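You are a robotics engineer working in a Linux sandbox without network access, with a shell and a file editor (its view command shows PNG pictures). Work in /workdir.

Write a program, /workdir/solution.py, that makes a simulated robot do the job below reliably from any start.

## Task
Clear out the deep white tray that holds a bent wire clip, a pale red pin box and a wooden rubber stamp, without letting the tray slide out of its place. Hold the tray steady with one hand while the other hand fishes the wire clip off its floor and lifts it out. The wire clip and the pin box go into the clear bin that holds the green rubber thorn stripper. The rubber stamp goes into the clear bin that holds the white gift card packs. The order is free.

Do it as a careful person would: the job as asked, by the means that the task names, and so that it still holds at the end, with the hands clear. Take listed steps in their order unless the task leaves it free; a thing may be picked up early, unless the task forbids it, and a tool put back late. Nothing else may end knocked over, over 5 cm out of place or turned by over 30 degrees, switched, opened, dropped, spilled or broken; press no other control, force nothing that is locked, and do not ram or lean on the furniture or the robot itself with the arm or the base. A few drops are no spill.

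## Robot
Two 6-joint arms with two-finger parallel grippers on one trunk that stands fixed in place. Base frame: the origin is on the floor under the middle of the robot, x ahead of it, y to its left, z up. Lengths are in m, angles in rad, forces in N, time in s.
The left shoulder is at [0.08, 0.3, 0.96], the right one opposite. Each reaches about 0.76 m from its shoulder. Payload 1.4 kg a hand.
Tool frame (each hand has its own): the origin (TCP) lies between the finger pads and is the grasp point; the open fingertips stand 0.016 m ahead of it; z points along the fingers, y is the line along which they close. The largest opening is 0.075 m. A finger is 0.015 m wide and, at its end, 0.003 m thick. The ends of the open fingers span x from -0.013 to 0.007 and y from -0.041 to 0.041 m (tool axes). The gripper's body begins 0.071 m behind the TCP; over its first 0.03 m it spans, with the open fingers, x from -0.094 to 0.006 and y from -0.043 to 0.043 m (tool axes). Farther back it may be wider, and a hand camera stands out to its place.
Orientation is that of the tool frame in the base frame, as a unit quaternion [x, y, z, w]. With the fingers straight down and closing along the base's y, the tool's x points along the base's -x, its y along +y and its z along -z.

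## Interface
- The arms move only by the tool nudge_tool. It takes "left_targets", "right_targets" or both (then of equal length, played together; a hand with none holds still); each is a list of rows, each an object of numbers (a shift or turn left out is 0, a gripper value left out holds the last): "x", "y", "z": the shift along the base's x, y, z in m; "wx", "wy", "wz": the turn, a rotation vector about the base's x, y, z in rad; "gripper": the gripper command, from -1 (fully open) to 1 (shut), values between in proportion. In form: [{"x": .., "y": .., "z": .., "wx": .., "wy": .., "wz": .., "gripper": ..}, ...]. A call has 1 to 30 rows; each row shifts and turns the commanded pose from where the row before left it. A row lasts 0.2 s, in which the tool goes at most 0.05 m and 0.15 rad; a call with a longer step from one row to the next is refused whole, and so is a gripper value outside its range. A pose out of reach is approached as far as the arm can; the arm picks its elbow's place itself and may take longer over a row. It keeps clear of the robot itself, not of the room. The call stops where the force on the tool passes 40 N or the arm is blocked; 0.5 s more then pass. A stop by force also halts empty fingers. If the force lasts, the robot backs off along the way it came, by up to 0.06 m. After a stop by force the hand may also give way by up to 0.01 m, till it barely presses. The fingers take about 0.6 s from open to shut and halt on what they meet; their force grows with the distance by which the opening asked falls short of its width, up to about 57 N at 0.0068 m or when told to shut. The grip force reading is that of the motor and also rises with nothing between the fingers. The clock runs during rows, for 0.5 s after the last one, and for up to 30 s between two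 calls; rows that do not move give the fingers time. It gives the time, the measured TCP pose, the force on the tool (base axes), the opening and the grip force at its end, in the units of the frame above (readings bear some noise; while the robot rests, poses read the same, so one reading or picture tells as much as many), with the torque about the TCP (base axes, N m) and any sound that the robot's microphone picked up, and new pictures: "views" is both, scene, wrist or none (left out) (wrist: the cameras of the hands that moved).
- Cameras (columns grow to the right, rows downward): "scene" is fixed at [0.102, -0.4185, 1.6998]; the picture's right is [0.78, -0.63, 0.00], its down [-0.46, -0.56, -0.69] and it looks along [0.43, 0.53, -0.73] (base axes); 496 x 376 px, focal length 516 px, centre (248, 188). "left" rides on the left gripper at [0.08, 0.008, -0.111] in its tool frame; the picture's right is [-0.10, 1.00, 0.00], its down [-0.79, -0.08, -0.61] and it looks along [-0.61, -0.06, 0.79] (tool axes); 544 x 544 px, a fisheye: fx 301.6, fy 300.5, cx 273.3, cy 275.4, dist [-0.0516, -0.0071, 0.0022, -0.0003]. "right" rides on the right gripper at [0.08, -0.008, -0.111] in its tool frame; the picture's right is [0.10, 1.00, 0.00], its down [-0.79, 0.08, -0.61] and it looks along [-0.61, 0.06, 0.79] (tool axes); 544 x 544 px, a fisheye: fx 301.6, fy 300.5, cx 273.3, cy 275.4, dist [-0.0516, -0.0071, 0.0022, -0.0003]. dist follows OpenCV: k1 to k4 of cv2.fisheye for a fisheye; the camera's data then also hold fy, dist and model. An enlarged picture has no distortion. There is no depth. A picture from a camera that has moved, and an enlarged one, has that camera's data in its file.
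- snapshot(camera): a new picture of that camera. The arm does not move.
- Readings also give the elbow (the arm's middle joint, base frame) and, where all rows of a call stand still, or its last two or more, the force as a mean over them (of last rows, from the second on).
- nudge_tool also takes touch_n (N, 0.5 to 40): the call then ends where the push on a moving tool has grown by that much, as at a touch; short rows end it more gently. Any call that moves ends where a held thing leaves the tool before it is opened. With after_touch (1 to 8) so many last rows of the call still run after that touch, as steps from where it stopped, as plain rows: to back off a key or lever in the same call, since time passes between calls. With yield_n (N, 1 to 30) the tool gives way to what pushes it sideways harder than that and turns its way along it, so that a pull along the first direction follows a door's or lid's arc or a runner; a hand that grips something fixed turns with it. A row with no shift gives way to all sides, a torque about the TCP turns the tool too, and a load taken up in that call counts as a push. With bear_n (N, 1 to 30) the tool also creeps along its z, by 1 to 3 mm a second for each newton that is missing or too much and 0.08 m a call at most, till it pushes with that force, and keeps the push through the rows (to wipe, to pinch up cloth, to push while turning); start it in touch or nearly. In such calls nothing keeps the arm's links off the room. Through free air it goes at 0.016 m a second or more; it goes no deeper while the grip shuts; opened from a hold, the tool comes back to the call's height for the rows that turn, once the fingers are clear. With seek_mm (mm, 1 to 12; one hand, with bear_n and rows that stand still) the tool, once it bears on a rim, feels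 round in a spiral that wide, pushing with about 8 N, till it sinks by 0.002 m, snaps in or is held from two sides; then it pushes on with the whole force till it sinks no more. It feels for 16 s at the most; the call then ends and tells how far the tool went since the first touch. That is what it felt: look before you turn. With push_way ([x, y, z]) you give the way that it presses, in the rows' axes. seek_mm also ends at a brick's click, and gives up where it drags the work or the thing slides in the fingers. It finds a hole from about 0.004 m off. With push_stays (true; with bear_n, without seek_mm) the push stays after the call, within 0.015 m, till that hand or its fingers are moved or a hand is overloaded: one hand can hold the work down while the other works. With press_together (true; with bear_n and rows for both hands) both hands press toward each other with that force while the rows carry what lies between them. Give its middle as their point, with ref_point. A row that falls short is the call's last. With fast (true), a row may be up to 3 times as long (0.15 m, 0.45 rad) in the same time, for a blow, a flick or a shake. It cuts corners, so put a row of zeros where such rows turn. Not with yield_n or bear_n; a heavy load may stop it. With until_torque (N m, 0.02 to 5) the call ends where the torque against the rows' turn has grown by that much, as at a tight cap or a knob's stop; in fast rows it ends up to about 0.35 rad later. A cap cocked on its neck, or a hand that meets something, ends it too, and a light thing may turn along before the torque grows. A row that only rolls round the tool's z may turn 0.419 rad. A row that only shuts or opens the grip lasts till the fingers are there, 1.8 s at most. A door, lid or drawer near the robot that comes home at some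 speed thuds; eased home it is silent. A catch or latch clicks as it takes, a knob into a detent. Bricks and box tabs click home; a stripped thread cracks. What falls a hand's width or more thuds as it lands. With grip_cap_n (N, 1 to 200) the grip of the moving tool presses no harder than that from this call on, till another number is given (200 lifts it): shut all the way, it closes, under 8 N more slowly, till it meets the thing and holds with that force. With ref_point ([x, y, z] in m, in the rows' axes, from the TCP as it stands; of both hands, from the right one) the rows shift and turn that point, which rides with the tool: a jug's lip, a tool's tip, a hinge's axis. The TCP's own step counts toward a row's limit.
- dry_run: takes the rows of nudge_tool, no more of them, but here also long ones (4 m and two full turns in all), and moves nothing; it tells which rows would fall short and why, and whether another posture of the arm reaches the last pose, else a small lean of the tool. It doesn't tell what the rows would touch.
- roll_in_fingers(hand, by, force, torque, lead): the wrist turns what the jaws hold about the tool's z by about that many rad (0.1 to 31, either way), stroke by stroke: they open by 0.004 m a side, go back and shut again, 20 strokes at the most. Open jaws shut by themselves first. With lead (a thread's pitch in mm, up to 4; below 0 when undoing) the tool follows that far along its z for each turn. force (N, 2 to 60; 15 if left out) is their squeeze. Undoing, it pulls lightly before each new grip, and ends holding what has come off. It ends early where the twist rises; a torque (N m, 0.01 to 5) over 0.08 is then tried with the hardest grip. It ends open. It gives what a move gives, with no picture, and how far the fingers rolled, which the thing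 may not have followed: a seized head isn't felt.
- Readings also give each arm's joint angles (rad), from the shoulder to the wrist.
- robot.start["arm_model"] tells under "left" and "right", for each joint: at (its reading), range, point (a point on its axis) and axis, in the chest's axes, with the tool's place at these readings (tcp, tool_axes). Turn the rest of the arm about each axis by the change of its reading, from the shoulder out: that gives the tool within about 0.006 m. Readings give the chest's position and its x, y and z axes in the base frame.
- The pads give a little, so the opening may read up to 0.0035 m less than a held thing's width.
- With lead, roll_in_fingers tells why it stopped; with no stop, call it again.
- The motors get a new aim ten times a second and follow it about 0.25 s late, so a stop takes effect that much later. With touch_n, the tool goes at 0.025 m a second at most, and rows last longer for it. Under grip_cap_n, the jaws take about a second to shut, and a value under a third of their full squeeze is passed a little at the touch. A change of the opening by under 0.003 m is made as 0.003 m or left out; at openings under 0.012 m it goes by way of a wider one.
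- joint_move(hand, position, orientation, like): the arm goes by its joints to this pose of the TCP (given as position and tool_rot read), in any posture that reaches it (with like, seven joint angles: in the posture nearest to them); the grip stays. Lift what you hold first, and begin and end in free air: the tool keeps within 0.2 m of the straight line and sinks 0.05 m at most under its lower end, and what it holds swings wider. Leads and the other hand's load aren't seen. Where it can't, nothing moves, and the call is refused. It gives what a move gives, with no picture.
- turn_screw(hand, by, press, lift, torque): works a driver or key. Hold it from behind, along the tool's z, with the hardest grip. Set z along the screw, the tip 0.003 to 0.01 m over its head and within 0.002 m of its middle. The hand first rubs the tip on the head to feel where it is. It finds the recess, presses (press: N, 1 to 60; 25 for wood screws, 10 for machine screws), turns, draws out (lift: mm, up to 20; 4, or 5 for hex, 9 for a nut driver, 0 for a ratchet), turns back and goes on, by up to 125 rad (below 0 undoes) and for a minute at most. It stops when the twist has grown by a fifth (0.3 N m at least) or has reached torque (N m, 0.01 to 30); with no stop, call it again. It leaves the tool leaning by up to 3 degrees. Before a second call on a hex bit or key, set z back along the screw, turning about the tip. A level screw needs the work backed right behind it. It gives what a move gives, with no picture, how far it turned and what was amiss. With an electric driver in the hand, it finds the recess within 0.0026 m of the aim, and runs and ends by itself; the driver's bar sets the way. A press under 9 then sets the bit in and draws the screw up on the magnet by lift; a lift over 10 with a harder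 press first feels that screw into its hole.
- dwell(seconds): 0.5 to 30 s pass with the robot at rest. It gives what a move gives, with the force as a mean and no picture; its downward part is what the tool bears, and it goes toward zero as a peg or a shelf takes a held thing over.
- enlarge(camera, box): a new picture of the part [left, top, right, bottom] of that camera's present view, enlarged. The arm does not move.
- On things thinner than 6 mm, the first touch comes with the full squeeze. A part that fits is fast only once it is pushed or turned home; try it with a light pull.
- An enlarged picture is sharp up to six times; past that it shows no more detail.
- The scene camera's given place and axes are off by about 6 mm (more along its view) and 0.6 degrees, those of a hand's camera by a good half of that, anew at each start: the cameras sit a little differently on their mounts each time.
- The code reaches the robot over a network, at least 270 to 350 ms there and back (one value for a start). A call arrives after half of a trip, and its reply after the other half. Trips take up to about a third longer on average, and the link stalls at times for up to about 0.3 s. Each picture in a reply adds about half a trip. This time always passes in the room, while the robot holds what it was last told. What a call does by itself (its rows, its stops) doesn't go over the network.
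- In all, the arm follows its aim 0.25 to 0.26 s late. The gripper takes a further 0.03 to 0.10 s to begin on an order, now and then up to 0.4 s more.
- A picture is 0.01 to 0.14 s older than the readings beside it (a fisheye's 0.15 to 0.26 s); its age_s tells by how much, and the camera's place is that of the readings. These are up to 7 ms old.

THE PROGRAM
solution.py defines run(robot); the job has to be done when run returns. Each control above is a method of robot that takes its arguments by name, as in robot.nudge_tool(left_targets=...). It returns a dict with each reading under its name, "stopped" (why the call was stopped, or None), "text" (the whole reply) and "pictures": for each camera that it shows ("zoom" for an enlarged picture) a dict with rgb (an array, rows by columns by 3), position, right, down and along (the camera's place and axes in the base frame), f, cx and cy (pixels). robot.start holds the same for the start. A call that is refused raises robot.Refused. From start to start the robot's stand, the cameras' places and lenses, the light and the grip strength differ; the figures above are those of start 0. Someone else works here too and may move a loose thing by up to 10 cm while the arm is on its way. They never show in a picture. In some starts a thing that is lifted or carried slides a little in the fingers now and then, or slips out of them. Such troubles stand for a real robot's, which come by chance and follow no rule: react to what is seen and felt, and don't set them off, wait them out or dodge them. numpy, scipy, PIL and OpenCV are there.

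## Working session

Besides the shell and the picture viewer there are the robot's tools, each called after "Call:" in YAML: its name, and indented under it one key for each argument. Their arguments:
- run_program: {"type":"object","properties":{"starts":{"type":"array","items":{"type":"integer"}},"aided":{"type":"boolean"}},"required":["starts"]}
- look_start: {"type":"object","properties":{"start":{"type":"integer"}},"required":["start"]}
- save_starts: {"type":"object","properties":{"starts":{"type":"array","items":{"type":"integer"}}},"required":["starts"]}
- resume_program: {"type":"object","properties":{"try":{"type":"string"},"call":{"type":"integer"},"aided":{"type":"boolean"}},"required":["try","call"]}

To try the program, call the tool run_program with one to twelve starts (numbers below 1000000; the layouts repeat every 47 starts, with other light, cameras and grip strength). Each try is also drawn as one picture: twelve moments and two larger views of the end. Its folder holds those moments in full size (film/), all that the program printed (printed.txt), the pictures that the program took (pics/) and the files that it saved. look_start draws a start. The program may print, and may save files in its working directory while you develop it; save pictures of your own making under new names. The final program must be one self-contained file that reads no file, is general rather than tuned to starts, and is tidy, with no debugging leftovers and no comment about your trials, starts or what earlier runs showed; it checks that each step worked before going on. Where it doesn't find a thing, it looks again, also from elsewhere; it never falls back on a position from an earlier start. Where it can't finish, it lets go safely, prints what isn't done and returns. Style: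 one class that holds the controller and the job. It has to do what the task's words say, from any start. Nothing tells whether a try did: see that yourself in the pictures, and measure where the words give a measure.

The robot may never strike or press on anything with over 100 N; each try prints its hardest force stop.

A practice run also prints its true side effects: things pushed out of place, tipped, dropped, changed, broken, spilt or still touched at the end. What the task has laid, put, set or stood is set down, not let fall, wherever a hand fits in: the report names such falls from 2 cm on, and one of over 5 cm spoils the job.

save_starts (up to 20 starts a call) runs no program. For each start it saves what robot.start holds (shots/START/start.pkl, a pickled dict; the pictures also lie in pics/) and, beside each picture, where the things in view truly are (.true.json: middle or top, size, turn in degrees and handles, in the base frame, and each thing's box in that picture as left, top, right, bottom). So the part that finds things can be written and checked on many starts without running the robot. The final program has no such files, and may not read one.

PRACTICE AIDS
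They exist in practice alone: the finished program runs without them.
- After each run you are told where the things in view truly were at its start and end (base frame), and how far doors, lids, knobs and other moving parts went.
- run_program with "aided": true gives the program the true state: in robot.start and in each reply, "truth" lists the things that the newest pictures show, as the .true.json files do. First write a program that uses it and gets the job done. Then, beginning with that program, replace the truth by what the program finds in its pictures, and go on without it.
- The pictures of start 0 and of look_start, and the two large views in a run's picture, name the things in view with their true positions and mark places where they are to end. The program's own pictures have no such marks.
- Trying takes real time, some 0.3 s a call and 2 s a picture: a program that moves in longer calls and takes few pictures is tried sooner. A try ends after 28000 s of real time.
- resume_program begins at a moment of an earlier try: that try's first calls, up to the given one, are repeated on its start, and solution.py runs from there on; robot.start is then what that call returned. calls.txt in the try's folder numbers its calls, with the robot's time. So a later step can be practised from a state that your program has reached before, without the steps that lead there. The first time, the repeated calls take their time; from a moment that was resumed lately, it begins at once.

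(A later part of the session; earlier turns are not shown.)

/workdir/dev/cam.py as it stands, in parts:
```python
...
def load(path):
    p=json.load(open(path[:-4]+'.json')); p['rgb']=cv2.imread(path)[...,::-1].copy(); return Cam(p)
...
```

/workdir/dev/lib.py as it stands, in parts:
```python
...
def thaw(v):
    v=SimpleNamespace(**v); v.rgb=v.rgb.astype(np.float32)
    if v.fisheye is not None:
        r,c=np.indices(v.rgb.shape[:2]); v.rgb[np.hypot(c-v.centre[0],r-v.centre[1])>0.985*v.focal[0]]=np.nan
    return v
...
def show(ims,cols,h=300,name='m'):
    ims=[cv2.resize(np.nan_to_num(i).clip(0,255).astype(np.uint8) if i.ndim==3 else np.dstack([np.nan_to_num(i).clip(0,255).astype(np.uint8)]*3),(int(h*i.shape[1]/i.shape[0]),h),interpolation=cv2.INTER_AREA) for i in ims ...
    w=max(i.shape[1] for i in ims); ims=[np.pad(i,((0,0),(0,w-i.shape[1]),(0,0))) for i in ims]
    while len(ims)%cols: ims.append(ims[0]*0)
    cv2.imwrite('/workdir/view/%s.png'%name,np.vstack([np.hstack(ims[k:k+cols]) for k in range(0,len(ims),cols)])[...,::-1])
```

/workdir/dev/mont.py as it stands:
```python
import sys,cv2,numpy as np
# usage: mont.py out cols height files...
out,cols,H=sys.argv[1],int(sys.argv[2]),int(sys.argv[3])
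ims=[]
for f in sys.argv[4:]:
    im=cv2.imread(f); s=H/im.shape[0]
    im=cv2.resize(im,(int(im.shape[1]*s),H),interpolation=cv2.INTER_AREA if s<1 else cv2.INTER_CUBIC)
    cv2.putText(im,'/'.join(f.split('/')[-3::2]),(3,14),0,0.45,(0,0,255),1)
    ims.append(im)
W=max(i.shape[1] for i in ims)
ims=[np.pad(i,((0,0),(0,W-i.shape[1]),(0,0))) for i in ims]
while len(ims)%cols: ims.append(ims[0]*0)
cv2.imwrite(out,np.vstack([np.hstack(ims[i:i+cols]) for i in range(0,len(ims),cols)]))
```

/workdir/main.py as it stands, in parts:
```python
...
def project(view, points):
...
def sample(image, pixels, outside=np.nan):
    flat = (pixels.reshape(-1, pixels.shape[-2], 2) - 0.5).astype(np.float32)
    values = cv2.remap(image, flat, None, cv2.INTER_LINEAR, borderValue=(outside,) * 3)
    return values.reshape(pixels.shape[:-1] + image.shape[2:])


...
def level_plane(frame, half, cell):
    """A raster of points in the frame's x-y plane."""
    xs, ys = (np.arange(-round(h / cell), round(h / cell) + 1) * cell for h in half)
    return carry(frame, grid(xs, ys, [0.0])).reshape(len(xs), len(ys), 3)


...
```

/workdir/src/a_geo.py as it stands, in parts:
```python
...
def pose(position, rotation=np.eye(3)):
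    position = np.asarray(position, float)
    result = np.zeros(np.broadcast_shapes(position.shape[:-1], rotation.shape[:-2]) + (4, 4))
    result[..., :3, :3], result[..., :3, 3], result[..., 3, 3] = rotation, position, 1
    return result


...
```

```bash
cd /workdir; cat src/f_job.py; cat dev/dbg.py; cat dev/lib.py
```

```text
# ---------------------------------------------------------------- the controller and the job

class Unfinished(Exception):
    """A step that could not be done."""


class TrayJob:
    # Spread of the errors of an arm: its joints, its stand (shift, turn), its tool (shift, turn).
    ARM_ERRORS = np.r_[np.radians([1.2, 2.5, 2.8, 3.0, 1.5, 3.0]), [0.009] * 3, np.radians([0.5] * 3),
                       [0.0015] * 3, np.radians([0.5] * 3)]
    TRAY_ERRORS = np.r_[0.005, 0.005, 0.012, np.radians([0.6, 0.6, 1.5])]

    def __init__(self, robot):
        self.robot, self.state = robot, robot.start
        self.rng = np.random.default_rng(0)
        self.left, self.right = self.new_hand("left", 1), self.new_hand("right", -1)
        self.scene = view_of(robot.start["pictures"]["scene"])
        self.scene.cast = colour_cast(self.scene)
        self.tray, self.tool_bin, self.card_bin = (SimpleNamespace(**vars(s)) for s in (TRAY, TOOL_BIN, CARD_BIN))

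    def new_hand(self, side, sign):
        start = self.robot.start
        chain = arm_chain(start["arm_model"][side], pose(start["chest position"], np.transpose(start["chest axes"])))
        tool = pose(start[side + "_position"], Rotation.from_quat(start[side + "_tool_rot"]).as_matrix())
        hand = SimpleNamespace(
            side=side, sign=sign, chain=chain, model=chain, errors=np.zeros(18), cast=None,
            covariance=np.diag(self.ARM_ERRORS ** 2), mount=inv(tool) @ view_of(start["pictures"][side]).frame)
        hand.aim = self.joints(hand)
        return hand

    # ------------------------------------------------------------ moving

    def joints(self, hand):
        return np.array(self.state[hand.side + "_joint angles"])[hand.chain.moving]

    def where(self, hand):
        return forward(hand.model, self.joints(hand))[0]

    def width(self, hand):
        return self.state[hand.side + "_grip_width"]

    def send(self, hand, aims, opening=None, **options):
        """Plays these joint aims as rows.  False if the arm was stopped on the way."""
        frames = forward(hand.chain, np.vstack([hand.aim, aims]))[0]
        rows = []
        for step in step_between(frames[:-1], frames[1:]):
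            count = int(max(norm(step[:3]) / 0.049, norm(step[3:]) / 0.149)) + 1
            rows += [dict(zip(("x", "y", "z", "wx", "wy", "wz"), (step / count).tolist())) for _ in range(count)]
        if opening is not None:
            rows[0]["gripper"] = float(1 - 2 * opening / FULL_OPENING)
        for first in range(0, len(rows), 30):
            self.state = self.robot.nudge_tool(**{hand.side + "_targets": rows[first:first + 30]}, **options)
            if self.state["stopped"] or any("out of reach" in key for key in self.state):
                hand.aim = self.joints(hand)
                return False
        hand.aim = aims[-1]
        return True

    def move(self, hand, *goals, pace=0.03, opening=None):
        """Straight lines through the goals, which are true poses of the tool."""
        path = [forward(hand.model, hand.aim)[0]]
        for goal in goals:
            step = step_between(path[-1], goal)
            count = int(max(norm(step[:3]) / pace, norm(step[3:]) / min(0.12, 5 * pace))) + 1
            path.extend(nudged(path[-1], np.linspace(0, step, count + 1)[1:]))
        return self.send(hand, inverse(hand.model, np.array(path[1:]), hand.aim)[0], opening)

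    def settle(self, hand, goal, tolerance=0.0015):
        """Leads the soft arm by what it still lacks of the goal."""
        wanted = inverse(hand.model, goal, hand.aim)[0]
        for _ in range(4):
            error = step_between(self.where(hand), goal)
            if norm(error[:3]) < tolerance and norm(error[3:]) < 12 * tolerance:
                return True
            lead = np.clip(hand.aim - self.joints(hand), -0.035, 0.035)
            self.send(hand, (wanted + lead)[None])
        return False

    def grip(self, hand, opening, force=None):
        options = {} if force is None else {"grip_cap_n": force}
        self.send(hand, hand.aim[None], opening, **options)
        return self.width(hand)

    def park(self, hand):
        here = self.where(hand)
        rest = pose([0.35, 0.3 * hand.sign, TABLE + 0.16], tool_axes(0.0, 45.0))
        self.move(hand, rest, pace=0.045, opening=FULL_OPENING)

    # ------------------------------------------------------------ looking

    def zoom(self, point, radius):
        """The scene camera's enlarged picture of a place."""
        height, width = self.scene.rgb.shape[:2]
        half = max(radius * self.scene.focal[0] / norm(point - self.scene.frame[:3, 3]) / height, 1 / 12)
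        half = min(half, 0.5) * np.array([width, height])
        middle = np.clip(project(self.scene, point), half, [width, height] - half)
        box = [int(round(value)) for value in (*(middle - half), *(middle + half))]
        view = view_of(self.robot.enlarge(camera="scene", box=box)["pictures"]["zoom"], self.scene.frame)
        view.cast = self.scene.cast
        return view

    def look(self, hand):
        """A picture from the hand; the tray's rim in it corrects the model of the arm."""
        self.send(hand, hand.aim[None], views="wrist")
        picture = self.state["pictures"][hand.side]
        if hand.cast is None:
            pictures = (self.robot.start["pictures"][hand.side], picture)
            hand.mount = pose(-fit_fingers([view_of(p, hand.mount) for p in pictures])) @ hand.mount
        view = view_of(picture, self.where(hand) @ hand.mount)
        tray = self.tray.frame
        cameras = [forward(corrected(hand.chain, hand.errors + change), self.joints(hand))[0] @ hand.mount
                   for change in 1e-5 * np.eye(18)]
        effect = step_between(tray, view.frame @ inv(cameras) @ tray).T / 1e-5
        hand.covariance[:6, :6] += np.radians(0.25) ** 2 * np.eye(6)
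        fit = fit_rim(view, tray, effect @ hand.covariance @ effect.T, self.rng)
        view.anchored = fit.score > 40
        self.lastfit = fit
        if view.anchored:
            rows = fit.jacobian[fit.seen] @ effect
            gain = hand.covariance @ rows.T @ inv(rows @ hand.covariance @ rows.T + 4 * np.eye(len(rows)))
            hand.errors = hand.errors + gain @ fit.jacobian[fit.seen] @ fit.step
            hand.covariance = hand.covariance - gain @ rows @ hand.covariance
            hand.model = corrected(hand.chain, hand.errors)
            view.frame = self.where(hand) @ hand.mount
        if hand.cast is None:
            hand.cast = colour_cast(view)
        view.cast = hand.cast
        return view

    def find_containers(self):
        whole = self.scene
        yaws = np.arange(-90, 90, 3.0)
        centre = np.array([0.56, 0.02])
        found = find_outline(whole, self.tray, centre, 0.12, yaws, 0.002)
        view = self.zoom(found.frame[:3, 3], 0.15)
        fit = fit_rim(view, found.frame, np.diag(self.TRAY_ERRORS ** 2), self.rng)
        seen = nudged(found.frame, fit.step)
        self.tray.frame = pose([*seen[:2, 3], self.tray.rim], about_z(yaw_of(seen)))
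        self.scene.frame = self.tray.frame @ inv(seen) @ self.scene.frame
        for b, dy in ((self.tool_bin, 0.215), (self.card_bin, -0.205)):
            c = self.tray.frame[:3, 3] + [0.02, dy, 0]
            view = self.zoom(c, 0.14)
            b.frame = find_outline(view, b, c[:2], 0.02, np.arange(-3, 3.1, 0.5), 0.001).frame


import pickle
np.set_printoptions(linewidth=200,suppress=True,precision=1)
class Dbg(TrayJob):
    def __init__(s,robot):
        s.log=[];s.views=[];super().__init__(robot)
    def send(s,hand,aims,opening=None,**o):
        a0=hand.aim;q0=s.joints(hand);r=super().send(hand,aims,opening,**o)
        s.log.append(dict(h=hand.side,a0=a0,q0=q0,aims=aims,q=s.joints(hand),T=s.where(hand),r={k:v for k,v in s.state.items() if k!='pictures'},o=o,op=opening))
        if not r: print('STOP',s.state['text'][:300])
        return r
    def look(s,hand):
        p=s.where(hand);v=super().look(hand);d=step_between(p,s.where(hand))
        print(' look',hand.side,'sc %.0f'%s.lastfit.score,d[:3]*1e3,np.degrees(d[3:]))
        s.views.append((hand.side,len(s.log),{**vars(v),'rgb':np.nan_to_num(v.rgb).astype(np.uint8)},s.where(hand)));return v
    def zoom(s,p,r):
        v=super().zoom(p,r); s.views.append(('scene',len(s.log),{**vars(v),'rgb':v.rgb.astype(np.uint8)},None));return v
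    def rep(s,tag,hand,goal):
        e=step_between(goal,s.where(hand)); r=s.state
        print(tag,'t%.0f'%r['time_s'],'n',len(s.log),'err',e[:3]*1e3,np.degrees(e[3:]),'F',r[hand.side+'_ft_force'],'w',r[hand.side+'_grip_width'],r[hand.side+'_grasp_force'],[l for l in r['text'].split('\n') if not l.startswith(('left_','right_','chest','time_s')) and 'allow a turn' not in l and l] or '')
    def at(s,hand,p,head,tilt,roll=0.,auto=True):
        t=tilt+np.arange(0,30,1.); F=pose(p,tool_axes(head+0*t,t,roll)); sp=inverse(hand.model,F,hand.aim)[1]
        k=np.argmax(sp>0.08)
        if k or sp[0]<=0.08: print('  tilt %.0f -> %.0f'%(tilt,t[k]),'%.2f'%sp[k])
        return F[k]
    def go(s,tag,hand,*G,settle=True,**k):
        s.move(hand,*G,**k)
        if settle: e=step_between(G[-1],s.where(hand)); print('   first',e[:3]*1e3,end=' '); s.settle(hand,G[-1])
        if settle: s.rep(tag,hand,G[-1])
    def save(s): pickle.dump(dict(log=s.log,views=s.views,tray=s.tray.frame,tool=s.tool_bin.frame,card=s.card_bin.frame,scene=s.scene.frame,err={h.side:h.errors for h in(s.left,s.right)}),open('log.pkl','wb'))
def run(robot):
    j=Dbg(robot)
    try: job(j)
    finally: j.save()
import pickle,json,time,glob,sys,os
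exec(''.join(open(f).read() for f in sorted(glob.glob('/workdir/src/[a-y]_*.py'))))
sys.path.insert(0,'/workdir/dev')
from cam import dots
np.set_printoptions(linewidth=200,suppress=True,precision=1)
def pic(f):
    p=json.load(open(f[:-4]+'.json')); p['rgb']=cv2.imread(f)[...,::-1].copy(); return p
def thaw(v):
    v=SimpleNamespace(**v); v.rgb=v.rgb.astype(np.float32)
    if v.fisheye is not None:
        r,c=np.indices(v.rgb.shape[:2]); v.rgb[np.hypot(c-v.centre[0],r-v.centre[1])>0.985*v.focal[0]]=np.nan
    return v
def freeze(v): return {**vars(v),'rgb':np.nan_to_num(v.rgb).astype(np.uint8)}
def show(ims,cols,h=300,name='m'):
    ims=[cv2.resize(np.nan_to_num(i).clip(0,255).astype(np.uint8) if i.ndim==3 else np.dstack([np.nan_to_num(i).clip(0,255).astype(np.uint8)]*3),(int(h*i.shape[1]/i.shape[0]),h),interpolation=cv2.INTER_AREA) for i in ims]
    w=max(i.shape[1] for i in ims); ims=[np.pad(i,((0,0),(0,w-i.shape[1]),(0,0))) for i in ims]
    while len(ims)%cols: ims.append(ims[0]*0)
    cv2.imwrite('/workdir/view/%s.png'%name,np.vstack([np.hstack(ims[k:k+cols]) for k in range(0,len(ims),cols)])[...,::-1])
```

```bash
cd /workdir; cat dev/tail_exp1.py; ls runs; ls runs/007_start2 runs/007_start2/pics | head -80; cat shots/0/pics/*scene.true.json | head -120
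```

```text
import pickle
np.set_printoptions(linewidth=200,suppress=True,precision=1)
class Dbg(TrayJob):
    def __init__(s,robot):
        s.log=[];s.views=[];super().__init__(robot)
    def send(s,hand,aims,opening=None,**o):
        a0=hand.aim;q0=s.joints(hand);r=super().send(hand,aims,opening,**o)
        s.log.append(dict(h=hand.side,a0=a0,q0=q0,aims=aims,q=s.joints(hand),T=s.where(hand),r={k:v for k,v in s.state.items() if k!='pictures'},o=o,op=opening))
        if not r: print('STOP',s.state['text'][:300])
        return r
    def look(s,hand):
        p=s.where(hand);v=super().look(hand);d=step_between(p,s.where(hand))
        print(' look',hand.side,'sc %.0f'%s.lastfit.score,d[:3]*1e3,np.degrees(d[3:]))
        s.views.append((hand.side,len(s.log),{**vars(v),'rgb':np.nan_to_num(v.rgb).astype(np.uint8)},s.where(hand)));return v
    def zoom(s,p,r):
        v=super().zoom(p,r); s.views.append(('scene',len(s.log),{**vars(v),'rgb':v.rgb.astype(np.uint8)},None));return v
    def rep(s,tag,hand,goal):
        e=step_between(goal,s.where(hand)); r=s.state
        print(tag,'t%.0f'%r['time_s'],'n',len(s.log),'err',e[:3]*1e3,np.degrees(e[3:]),'F',r[hand.side+'_ft_force'],'w',r[hand.side+'_grip_width'],r[hand.side+'_grasp_force'],[l for l in r['text'].split('\n') if not l.startswith(('left_','right_','chest','time_s')) and 'allow a turn' not in l and l] or '')
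    def at(s,hand,p,head,tilt,roll=0.,auto=True):
        t=tilt+np.arange(0,30,1.); F=pose(p,tool_axes(head+0*t,t,roll)); sp=inverse(hand.model,F,hand.aim)[1]
        k=np.argmax(sp>0.08)
        if k or sp[0]<=0.08: print('  tilt %.0f -> %.0f'%(tilt,t[k]),'%.2f'%sp[k])
        return F[k]
    def go(s,tag,hand,*G,settle=True,**k):
        s.move(hand,*G,**k)
        if settle: e=step_between(G[-1],s.where(hand)); print('   first',e[:3]*1e3,end=' '); s.settle(hand,G[-1])
        if settle: s.rep(tag,hand,G[-1])
    def save(s): pickle.dump(dict(log=s.log,views=s.views,tray=s.tray.frame,tool=s.tool_bin.frame,card=s.card_bin.frame,scene=s.scene.frame,err={h.side:h.errors for h in(s.left,s.right)}),open('log.pkl','wb'))
def run(robot):
    j=Dbg(robot)
    try: job(j)
    finally: j.save()
def job(j):
    L,R=j.left,j.right
    j.park(L);j.park(R);j.find_containers()
    c=j.tray.frame[:3,3]*[1,1,0];cb=j.card_bin.frame[:3,3]*[1,1,0];tb=j.tool_bin.frame[:3,3]*[1,1,0]
    print(c*1e3,(cb-c)*1e3,(tb-c)*1e3,yaw_of(j.tray.frame))
    j.move(R,j.at(R,c+[-.04,-.10,1.11],25,50,-90));j.look(R)
    j.move(R,j.at(R,cb+[.02,.065,1.14],0,52,-110));j.look(R)
    up=j.at(R,c+[-.005,-.075,1.03],55,36);j.move(R,up,opening=.055);j.look(R);j.settle(R,up)
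    g=j.at(R,c+[0,-.075,.966],55,38);j.go('stamp',R,g,pace=.015);j.look(R);j.settle(R,g);j.rep('stamp',R,g)
    j.grip(R,0,25);j.rep('grip',R,g)
    tl=np.degrees(np.arccos(-g[2,2]))
    up=j.at(R,c+[0.01,-.075,1.055],55,tl);j.go('lift',R,up,pace=.015);j.look(R)
    up=j.at(R,cb+[.05,0,1.055],-10,tl);j.go('carry',R,up,pace=.02);j.look(R);j.zoom(cb+[0,0,.96],.14)
    g=j.at(R,cb+[.05,0,.966],-10,tl);j.go('down',R,g,pace=.012);j.look(R)
    j.grip(R,.055);j.rep('open',R,g);j.move(R,up,pace=.02);j.park(R);j.zoom(cb+[0,0,.96],.14)
    j.move(L,j.at(L,c+[-.04,.10,1.11],-25,50,90));j.look(L)
    j.move(L,j.at(L,tb+[.02,-.075,1.14],0,52,110));j.look(L)
    up=j.at(L,c+[-.005,-.015,1.02],0,40);j.move(L,up,opening=.066);j.look(L);j.settle(L,up)
    g=j.at(L,c+[0,-.015,.928],0,38);j.go('box',L,g,pace=.015);j.look(L);j.settle(L,g);j.rep('box',L,g)
    j.grip(L,0,15);j.rep('grip',L,g)
    tl=np.degrees(np.arccos(-g[2,2]))
    up=j.at(L,c+[0,-.015,1.025],0,tl);j.go('lift',L,up,pace=.015);j.look(L)
    up=j.at(L,tb+[-.022,-.018,1.025],0,tl);j.go('carry',L,up,pace=.02);j.look(L)
    g=j.at(L,tb+[-.022,-.018,.933],0,tl);j.go('down',L,g,pace=.012);j.look(L)
    j.grip(L,.052);j.rep('open',L,g);j.move(L,up,pace=.02)
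    # hold
    up=j.at(R,c+[-.073,-.07,1.03],90,30);j.move(R,up,opening=.035);j.look(R);j.settle(R,up)
    g=j.at(R,c+[-.0735,-.07,.964],90,30);g=pose(g[:3,3],turn([0,-.14,0])@g[:3,:3]);j.go('hold',R,g,pace=.015);j.look(R);j.settle(R,g);j.rep('hold',R,g)
    j.grip(R,0,10);j.rep('pinch',R,g);j.look(R)
    P=c+[-.016,.080,0]
    up=j.at(L,P+[0,0,.99],-38,30);j.move(L,j.at(L,P+[0,0,1.02],-38,30),up,opening=.03);j.look(L);j.settle(L,up)
    g=j.at(L,P+[0,0,.924],-38,28);j.go('clip',L,g,pace=.015);j.look(L);j.settle(L,g);j.rep('clip',L,g)
    for k in range(4):
        g2=raised(g,-.003*(k+1));j.go('touch',L,g2,pace=.01,settle=False);j.rep('touch',L,g2)
    g=raised(j.where(L),0.001);j.go('clip',L,g,pace=.01);j.look(L)
    j.grip(L,0,20);j.rep('grip',L,g);j.look(L)
    tl=np.degrees(np.arccos(-g[2,2]))
    up=j.at(L,P+[0,0,1.03],-38,tl);j.go('lift',L,up,pace=.015);j.look(L);j.zoom(P+[0,0,1.0],.12)
    up=j.at(L,tb+[-.03,.045,1.03],-38,tl);j.go('carry',L,up,pace=.02);j.look(L)
    j.grip(R,.035);j.move(R,j.at(R,c+[-.078,-.07,1.04],90,30),pace=.02);j.park(R)
    j.zoom(c+[0,0,.95],.15)
    j.save()
003_start5
004_start2
005_start0
005_start1
005_start11
005_start13
005_start19
005_start20
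005_start21
005_start24
005_start26
005_start4
005_start6
005_start9
006_start2
007_start2
008_start2
008_start21
008_start9
runs/007_start2:
calls.txt
film
film.png
log.pkl
pics
printed.txt
solution.py

runs/007_start2/pics:
000_left.json
000_left.png
000_right.json
000_right.png
000_scene.json
000_scene.png
003_zoom.json
003_zoom.png
004_zoom.json
004_zoom.png
006_zoom.json
006_zoom.png
008_right.json
008_right.png
011_right.json
011_right.png
014_right.json
014_right.png
022_right.json
022_right.png
034_right.json
034_right.png
042_right.json
042_right.png
043_zoom.json
043_zoom.png
048_right.json
048_right.png
053_zoom.json
053_zoom.png
056_left.json
056_left.png
058_left.json
058_left.png
061_left.json
061_left.png
073_left.json
073_left.png
077_left.json
077_left.png
084_left.json
084_left.png
092_left.json
092_left.png
097_right.json
097_right.png
105_right.json
105_right.png
109_right.json
109_right.png
111_left.json
111_left.png
120_left.json
120_left.png
133_left.json
133_left.png
135_left.json
135_left.png
142_left.json
142_left.png
143_zoom.json
143_zoom.png
147_left.json
147_left.png
151_zoom.json
151_zoom.png
{"time_s": 0.0, "things": [{"name": "rubber stamp", "centre": [0.54, -0.005, 0.943], "size": [0.062, 0.03, 0.078], "yaw": 0.0, "tilt": 0, "foot_top_z": [0.904, 0.982], "box": [272, 222, 306, 263]}, {"name": "card bin", "centre": [0.56, -0.135, 0.934], "size": [0.135, 0.19, 0.068], "yaw": 90.0, "tilt": 0, "foot_top_z": [0.9, 0.968], "box": [285, 223, 416, 346]}, {"name": "ribbon tray", "centre": [0.54, 0.07, 0.936], "size": [0.245, 0.15, 0.072], "yaw": 90.0, "tilt": 0, "foot_top_z": [0.9, 0.972], "box": [197, 157, 336, 281]}, {"name": "bent wire clip", "centre": [0.547, 0.125, 0.913], "size": [0.075, 0.06, 0.024], "yaw": 90.0, "tilt": 3, "foot_top_z": [0.899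, 0.927], "box": [229, 193, 257, 221]}, {"name": "tool bin", "centre": [0.56, 0.285, 0.934], "size": [0.146, 0.2, 0.068], "yaw": 90.0, "tilt": 0, "foot_top_z": [0.9, 0.968], "box": [150, 111, 262, 203]}, {"name": "pin box", "centre": [0.54, 0.055, 0.924], "size": [0.1, 0.04, 0.04], "yaw": 0.0, "tilt": 0, "foot_top_z": [0.904, 0.944], "box": [242, 202, 295, 249]}, {"name": "gold ring", "centre": [0.529, -0.179, 0.912], "size": [0.023, 0.023, 0.004], "yaw": -150.0, "tilt": 0, "foot_top_z": [0.91, 0.914]}, {"name": "lace roll", "centre": [0.488, 0.325, 0.921], "size": [0.042, 0.042, 0.034], "yaw": 89.0, "tilt": 0, "foot_top_z": [0.904, 0.938], "box": [159, 152, 180, 176]}, {"name": "gold ring", "centre": [0.528, -0.165, 0.915], "size": [0.023, 0.023, 0.004], "yaw": -90.0, "tilt": 0, "foot_top_z": [0.913, 0.917], "box": [341, 305, 353, 316]}, {"name": "gold ring", "centre": [0.527, -0.156, 0.909], "size": [0.023, 0.023, 0.004], "yaw": 150.0, "tilt": 0, "foot_top_z": [0.908, 0.911]}, {"name": "gold ring", "centre": [0.529, -0.156, 0.912], "size": [0.023, 0.023, 0.004], "yaw": -130.0, "tilt": 0, "foot_top_z": [0.91, 0.914]}, {"name": "ring tub", "centre": [0.54, -0.167, 0.926], "size": [0.052, 0.06, 0.044], "yaw": 90.0, "tilt": 0, "foot_top_z": [0.904, 0.948], "box": [330, 279, 377, 329]}, {"name": "gold ring", "centre": [0.552, -0.17, 0.915], "size": [0.023, 0.023, 0.004], "yaw": -110.0, "tilt": 0, "foot_top_z": [0.913, 0.917], "box": [352, 299, 364, 310]}, {"name": "key bunch", "centre": [0.603, -0.251, 0.908], "size": [0.069, 0.075, 0.016], "yaw": 0.0, "tilt": 0, "foot_top_z": [0.9, 0.916]}, {"name": "gold ring", "centre": [0.551, -0.156, 0.912], "size": [0.023, 0.023, 0.004], "yaw": -170.0, "tilt": 0, "foot_top_z": [0.91, 0.914], "box": [346, 295, 358, 306]}, {"name": "gift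 card pack", "centre": [0.54, -0.128, 0.942], "size": [0.018, 0.055, 0.075], "yaw": 90.0, "tilt": 26, "foot_top_z": [0.904, 0.979], "box": [315, 266, 362, 301]}]}
```

View /workdir/start0/pics/000_scene.png

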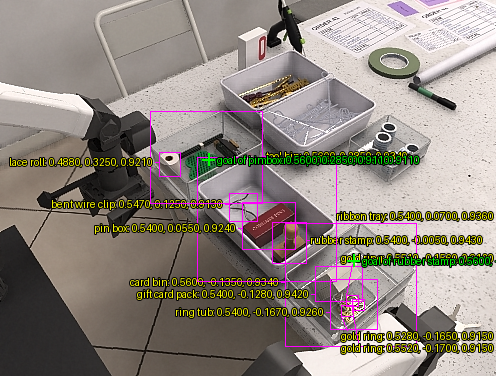

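```bash
cd /workdir; cat runs/007_start2/printed.txt | head -70; python3 dev/mont.py view/m.png 5 380 $(ls runs/007_start2/pics/*.png | sed -n '4,23p')
```

```text
[537.9  20.8   0. ] [  21. -204.    0.] [ 21. 215.   0.] -0.10706991776531907
 look right sc 103 [-3.7 -2.7 -1. ] [ 0.9  0.6 -1.8]
 look right sc 72 [-0.5  3.6 -0.8] [ 0.1 -0.   0.4]
 look right sc 93 [-1.4 -1.3 -1.5] [-0.8  0.  -0.7]
   first [-1.9  0.1 -9.8] stamp t27 n 14 err [-0.  -0.8  0.5] [ 0.3 -0.2 -0.1] F [-2.8, 0.8, -0.4] w 0.0549 0.1 
 look right sc 83 [-2.5 -0.7 -0.3] [ 0.  -0.1 -0.3]
stamp t32 n 18 err [ 0.4 -0.6 -0.9] [-0.2  0.3  0. ] F [-5.7, -1.4, -1.9] w 0.0549 0.1 
grip t34 n 19 err [-0.9 -1.3 -6.2] [-0.2  1.   0.1] F [-11.6, -4.2, -0.8] w 0.0255 21.5 
  tilt 38 -> 43 0.12
   first [-1.9  1.1  2.9] lift t41 n 24 err [ -3.9  -0.9 -14.3] [-0.7  2.3  0.1] F [2.7, 0.4, 0.4] w 0.0255 20.3 
 look right sc 75 [ 1.5 -0.6 -0.2] [-0.  -0.2  0.1]
  tilt 38 -> 44 0.14
   first [-3.8  1.9  1.4] carry t50 n 30 err [ -1.4  -0.7 -13.8] [-0.4  1.6 -0.1] F [9.2, 3.8, 4.2] w 0.0255 20.5 
 look right sc 27 [-0.3 -0.1 -2.2] [-0.1  0.3 -0. ]
   first [-3.9  0.8 -5.5] down t56 n 34 err [0.3 0.2 1. ] [ 0.  -0.2 -0. ] F [-1.9, 0.6, -1.6] w 0.0255 20.1 
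 look right sc 23 [0. 0. 0.] [0. 0. 0.]
open t58 n 36 err [ 1.  -0.   1.3] [ 0.2 -0.4 -0.3] F [0.2, 0.8, -0.7] w 0.0546 0.0 
 look left sc 102 [-2.3  1.8  1.5] [ 1.2 -0.4  0.7]
 look left sc 64 [-0.5 -3.2  0.6] [-0.2 -0.2 -0.1]
  tilt 40 -> 41 0.20
 look left sc 110 [-0.2  1.1 -5.5] [ 0.5 -0.3  0.3]
   first [-1.8 -2.8 -5.3] box t89 n 53 err [ 0.8 -0.2  1.7] [-0.3 -0.3  0.1] F [6.0, -4.7, 1.5] w 0.0661 0.2 
 look left sc 76 [-0.9  0.3 -1. ] [-0.   0.5 -0.1]
box t90 n 54 err [-0.   0.1  0.7] [-0.3  0.2 -0.1] F [5.6, -4.4, 1.3] w 0.0661 0.2 
grip t93 n 55 err [-0.3 -0.9  3.2] [-0.6  0.2 -0.2] F [-2.4, 2.5, 0.2] w 0.0395 13.5 
  tilt 38 -> 43 0.14
   first [-1.4  0.  -0.4] lift t95 n 56 err [-1.4  0.  -0.4] [-0.7  0.5  0.1] F [-5.4, 5.4, -4.1] w 0.0395 13.4 
 look left sc 84 [ 0.7 -0.3  1.6] [-0.2 -0.3  0.2]
   first [-3.3 -2.  -7.7] carry t104 n 62 err [1.4 0.3 3.8] [-0.2 -0.5 -0.1] F [2.2, -0.9, 0.9] w 0.0395 13.7 
 look left sc 60 [-1.  -1.3 -0. ] [-0.  -0.  -0.2]
   first [-2.9  0.2  4.4] down t112 n 68 err [ 2.5 -0.   2.6] [-0.1 -0.3  0. ] F [-2.3, -0.1, 4.6] w 0.0395 13.5 
 look left sc 40 [0. 0. 0.] [0. 0. 0.]
open t115 n 70 err [ 2.5 -0.2  3.6] [-0.2 -0.4  0. ] F [-0.7, -0.9, -0.1] w 0.0525 0.0 
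  tilt 30 -> 38 0.10
 look right sc 88 [0.5 0.1 0.6] [-0.  -0.2  0. ]
   first [-0.5 -0.7 -5.6] hold t129 n 79 err [0.6 0.6 2. ] [ 0.1 -0.4  0.1] F [5.1, 2.5, 1.2] w 0.0347 0.1 
 look right sc 88 [-1.5 -0.3  0. ] [-0.3  0.2 -0.4]
hold t132 n 81 err [-1.1  0.3  0.9] [-0.1  0.1 -0.3] F [0.8, -0.1, 0.1] w 0.0347 0.0 
pinch t135 n 82 err [-1.2 -0.   1.6] [-0.1 -0.1 -0.4] F [1.2, 1.7, 0.0] w 0.0028 13.1 
 look right sc 91 [ 1.2  1.3 -2. ] [ 0.1  0.1 -0.2]
 look left sc 63 [ 0.4  1.  -1.9] [0.4 0.1 0.3]
   first [ 4.4 -2.9 11. ] clip t148 n 92 err [-0.4 -2.6 -2.8] [-0.5 -0.3 -0.6] F [0.1, -0.8, 2.9] w 0.0297 0.1 
 look left sc 57 [-2.6 -5.   1.1] [ 0.6  0.  -0.6]
clip t154 n 97 err [-0.9 -1.4 -0.9] [-0.4  0.6  0. ] F [-3.5, -4.6, 1.8] w 0.0294 0.1 
touch t155 n 98 err [ 0.3 -4.9  3.2] [-1.  -0.4 -0.5] F [2.7, -1.5, 1.3] w 0.0297 0.1 
touch t156 n 99 err [ 1.7 -5.1  5.8] [-1.1 -0.8 -0.4] F [8.6, -3.9, 2.6] w 0.0297 0.1 
touch t157 n 100 err [ 2.6 -6.   8.4] [-1.2 -1.2 -0.5] F [6.1, -2.5, 4.5] w 0.0297 0.1 
touch t158 n 101 err [ 4.1 -6.5 11.2] [-1.6 -1.6 -0.4] F [8.9, -3.7, 5.5] w 0.0297 0.1 
   first [-0.4 -1.5 -0.9] clip t161 n 103 err [ 0.3 -1.1 -0.2] [-0.2 -0.1 -0.1] F [-0.5, -0.1, -0.2] w 0.0297 0.1 
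 look left sc 51 [ 0.1  0.7 -0.7] [ 0.5 -0.1 -0.1]
grip t164 n 105 err [-0.4  0.5  0.5] [ 0.5  0.  -0.1] F [-1.6, 0.4, 0.1] w 0.0028 22.2 
 look left sc 46 [ 0.9 -0.4  0.3] [ 0.1 -0.3  0. ]
   first [-2.6 -0.6  2.2] lift t173 n 111 err [ 1.6 -0.1 -5. ] [0.1 0.4 0.1] F [6.5, -2.3, 2.8] w 0.0028 21.4 
 look left sc 72 [ 1.9 -6.3 -1.9] [-0.3  0.1 -0.1]
   first [-0.7 -0.7 -6.5] carry t178 n 114 err [-0.4  0.6 -0.7] [ 0.1  0.2 -0.2] F [7.3, 1.2, 2.8] w 0.0028 21.5 
 look left sc 101 [ 0.2 -1.2  1.2] [-0.4 -0.   0. ]
  tilt 30 -> 39 0.09
```

View /workdir/view/m.png

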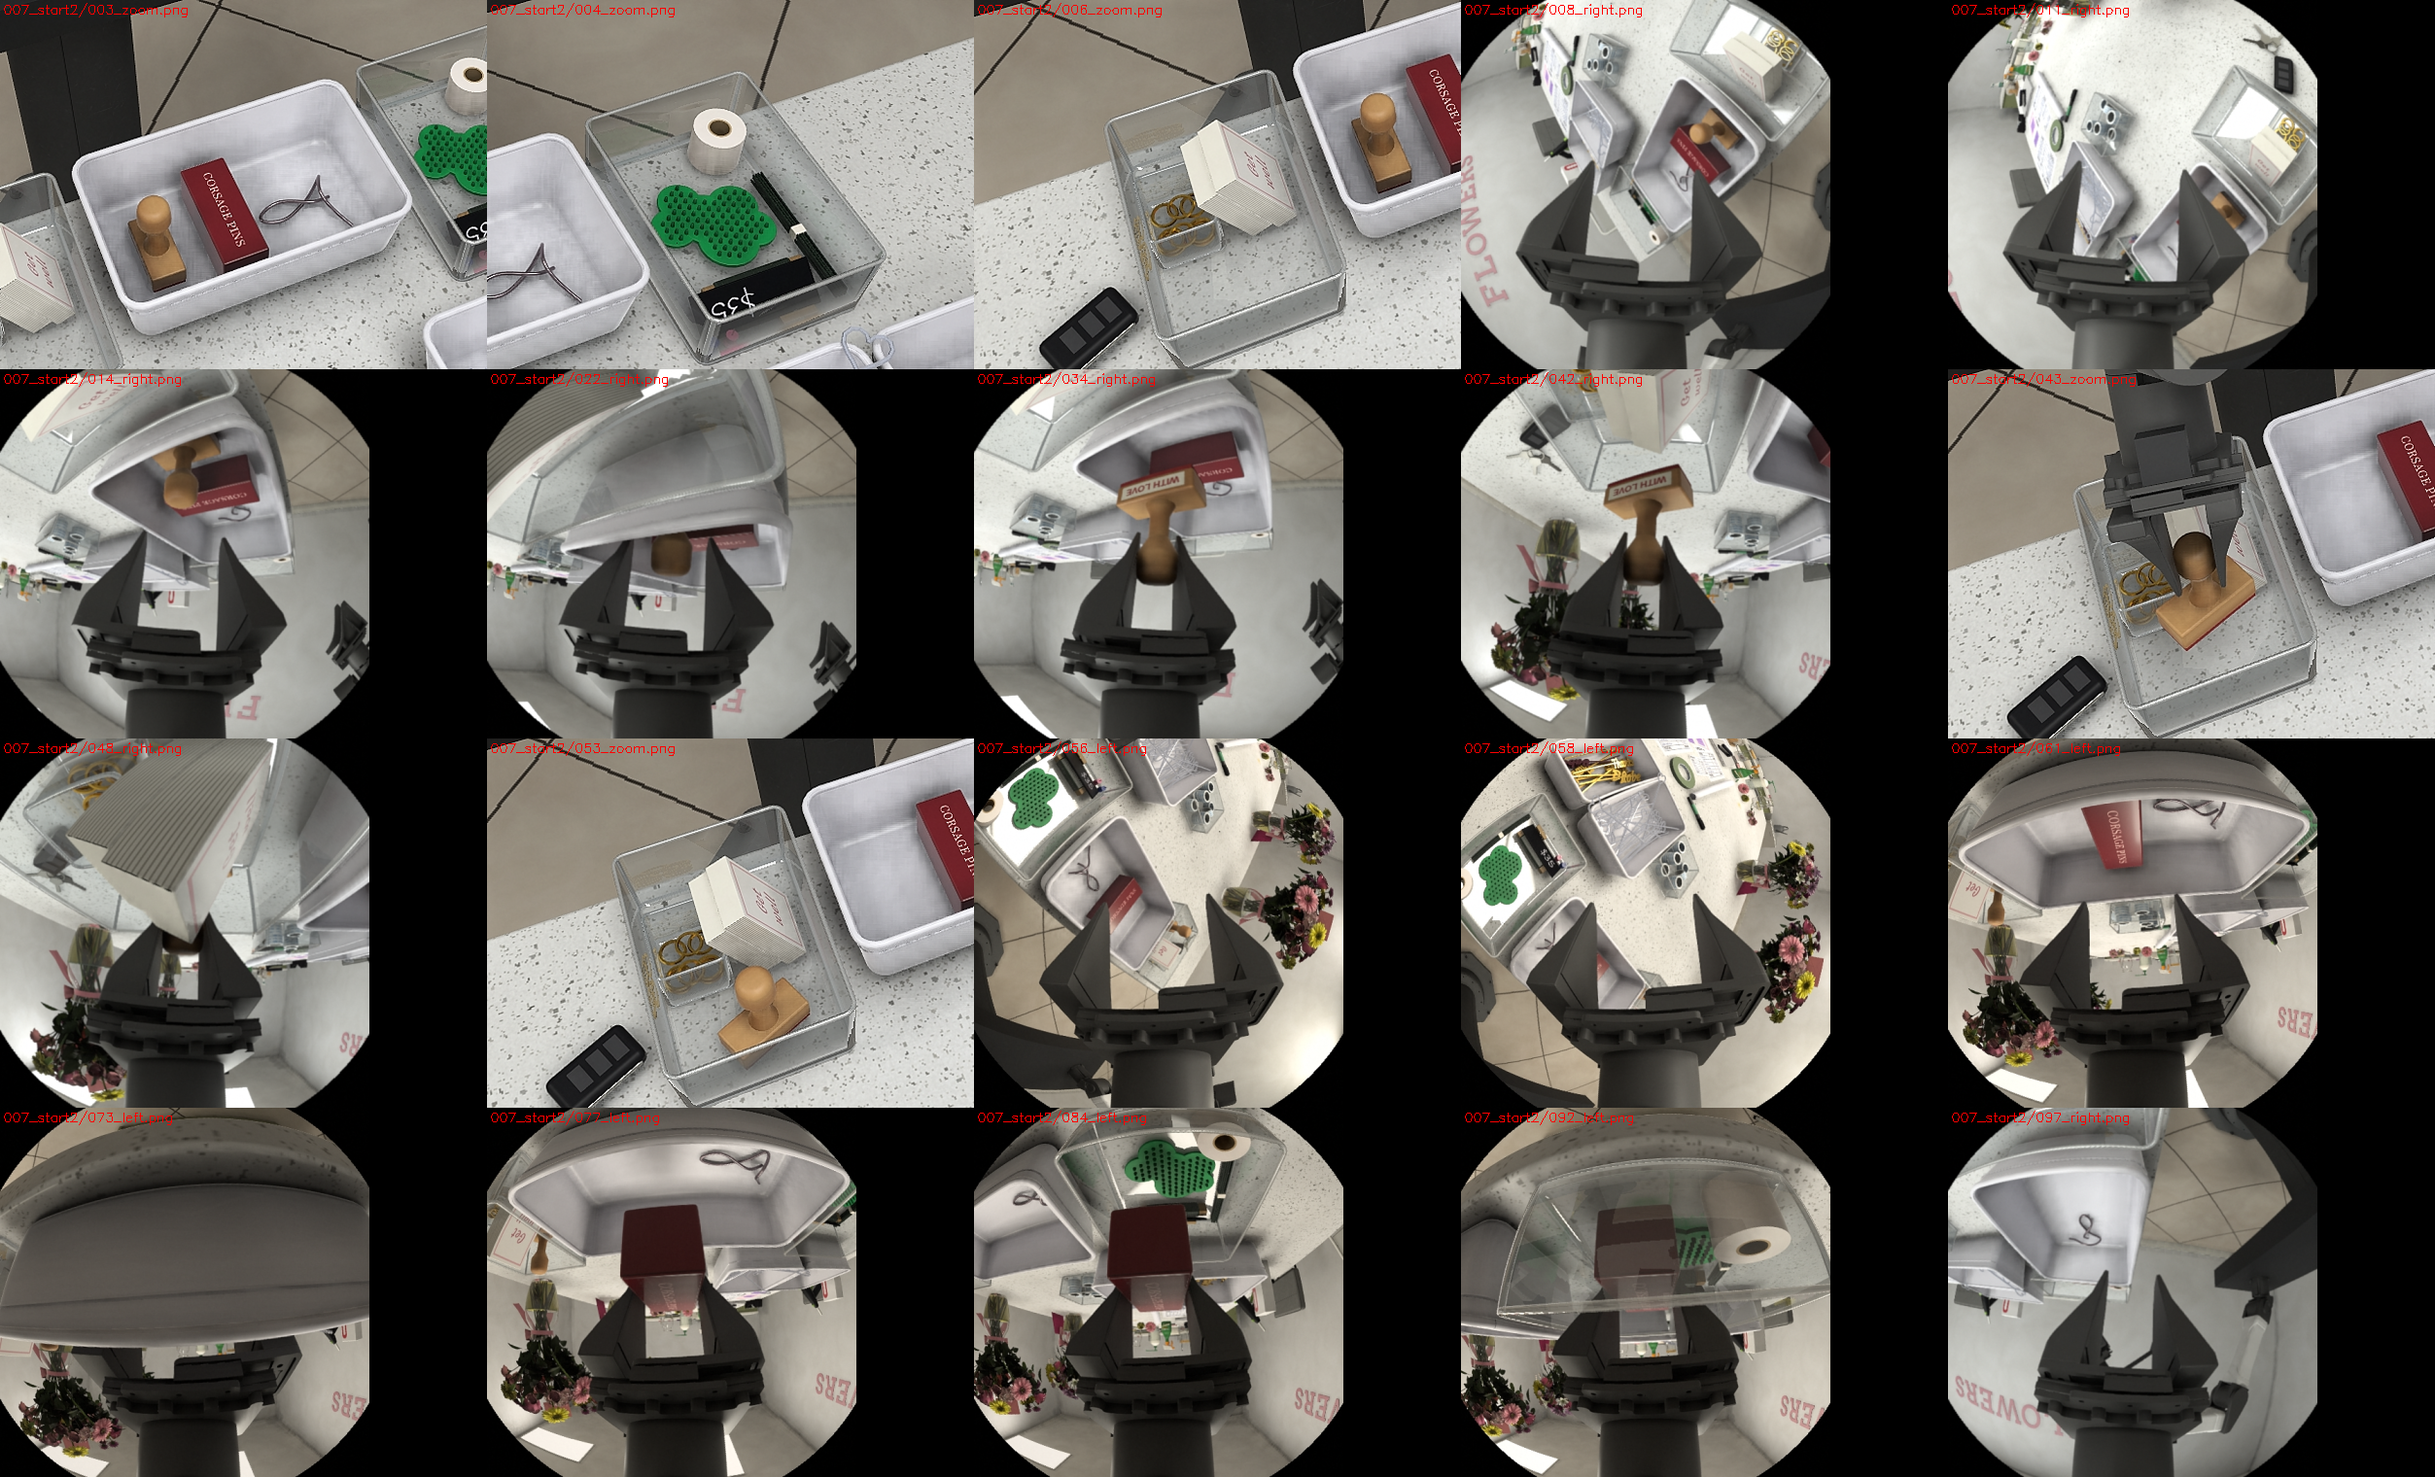

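```bash
cd /workdir; cat > dev/v1.py <<'E'
exec(open('/workdir/dev/lib.py').read())
V=pickle.load(open('dev/V.pkl','rb'))
print(type(V),len(V))
keys=list(V.keys()) if isinstance(V,dict) else range(len(V))
print(keys)
d=V[keys[0]]
for side in('left','right'):
    for v in d[side]:
        T=v['tool']; print(side,(v['frame'][:3,3]-[.54,d['y0'],0])*1e3,(T[:3,3]-[.54,d['y0'],0])*1e3,v['opening'])
ims=[]
for k in keys:
    d=V[k]
    for name,dy,zi,side in(('tool',.215,2,'left'),('card',-.205,3,'right')):
        P=level_plane(pose([.56,d['y0']+dy,.904]),(.12,.1),.001)
        for v in (d['zoom'][zi],d[side][0]):
            v=thaw(v); ims.append(sample(v.rgb,project(v,P))[::-1,::-1])
show(ims,8,241)
E
python3 dev/v1.py
```

```text
<class 'dict'> 12
[0, 1, 11, 13, 19, 20, 21, 24, 26, 4, 6, 9]
left [ -93.6  215.8 1176.5] [ -48.9  104.4 1096.5] 0.075
left [-179.1  104.9 1087.7] [ -47.    53.8 1060.4] 0.075
left [-137.2  102.3 1040.3] [ -8.   54.6 997.5] 0.075
left [-128.1  102.  1016.2] [ -0.   53.9 970.3] 0.0381
left [ -86.   172.1 1051.6] [  -5.4   55.7 1024.2] 0.075
left [-166.9  -12.2 1036.4] [ -23.6  -13.8 1019.9] 0.075
left [-140.1  198.3 1086.2] [  -4.4  198.9 1037.4] 0.075
right [ -56.3 -262.2 1168.5] [  -3.3 -169.7 1093.6] 0.075
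right [-146.6  -91.1 1066.7] [ -19.8  -80.9 1038.4] 0.075
right [-134.8  -87.8 1033.8] [  -9.3  -76.6 1000.2] 0.075
right [ -66.1 -185.9 1045.9] [ -77.3  -63.1 1003.7] 0.075
right [ -93.1 -199.4 1067.4] [  34.8 -186.2 1046.6] 0.075
```

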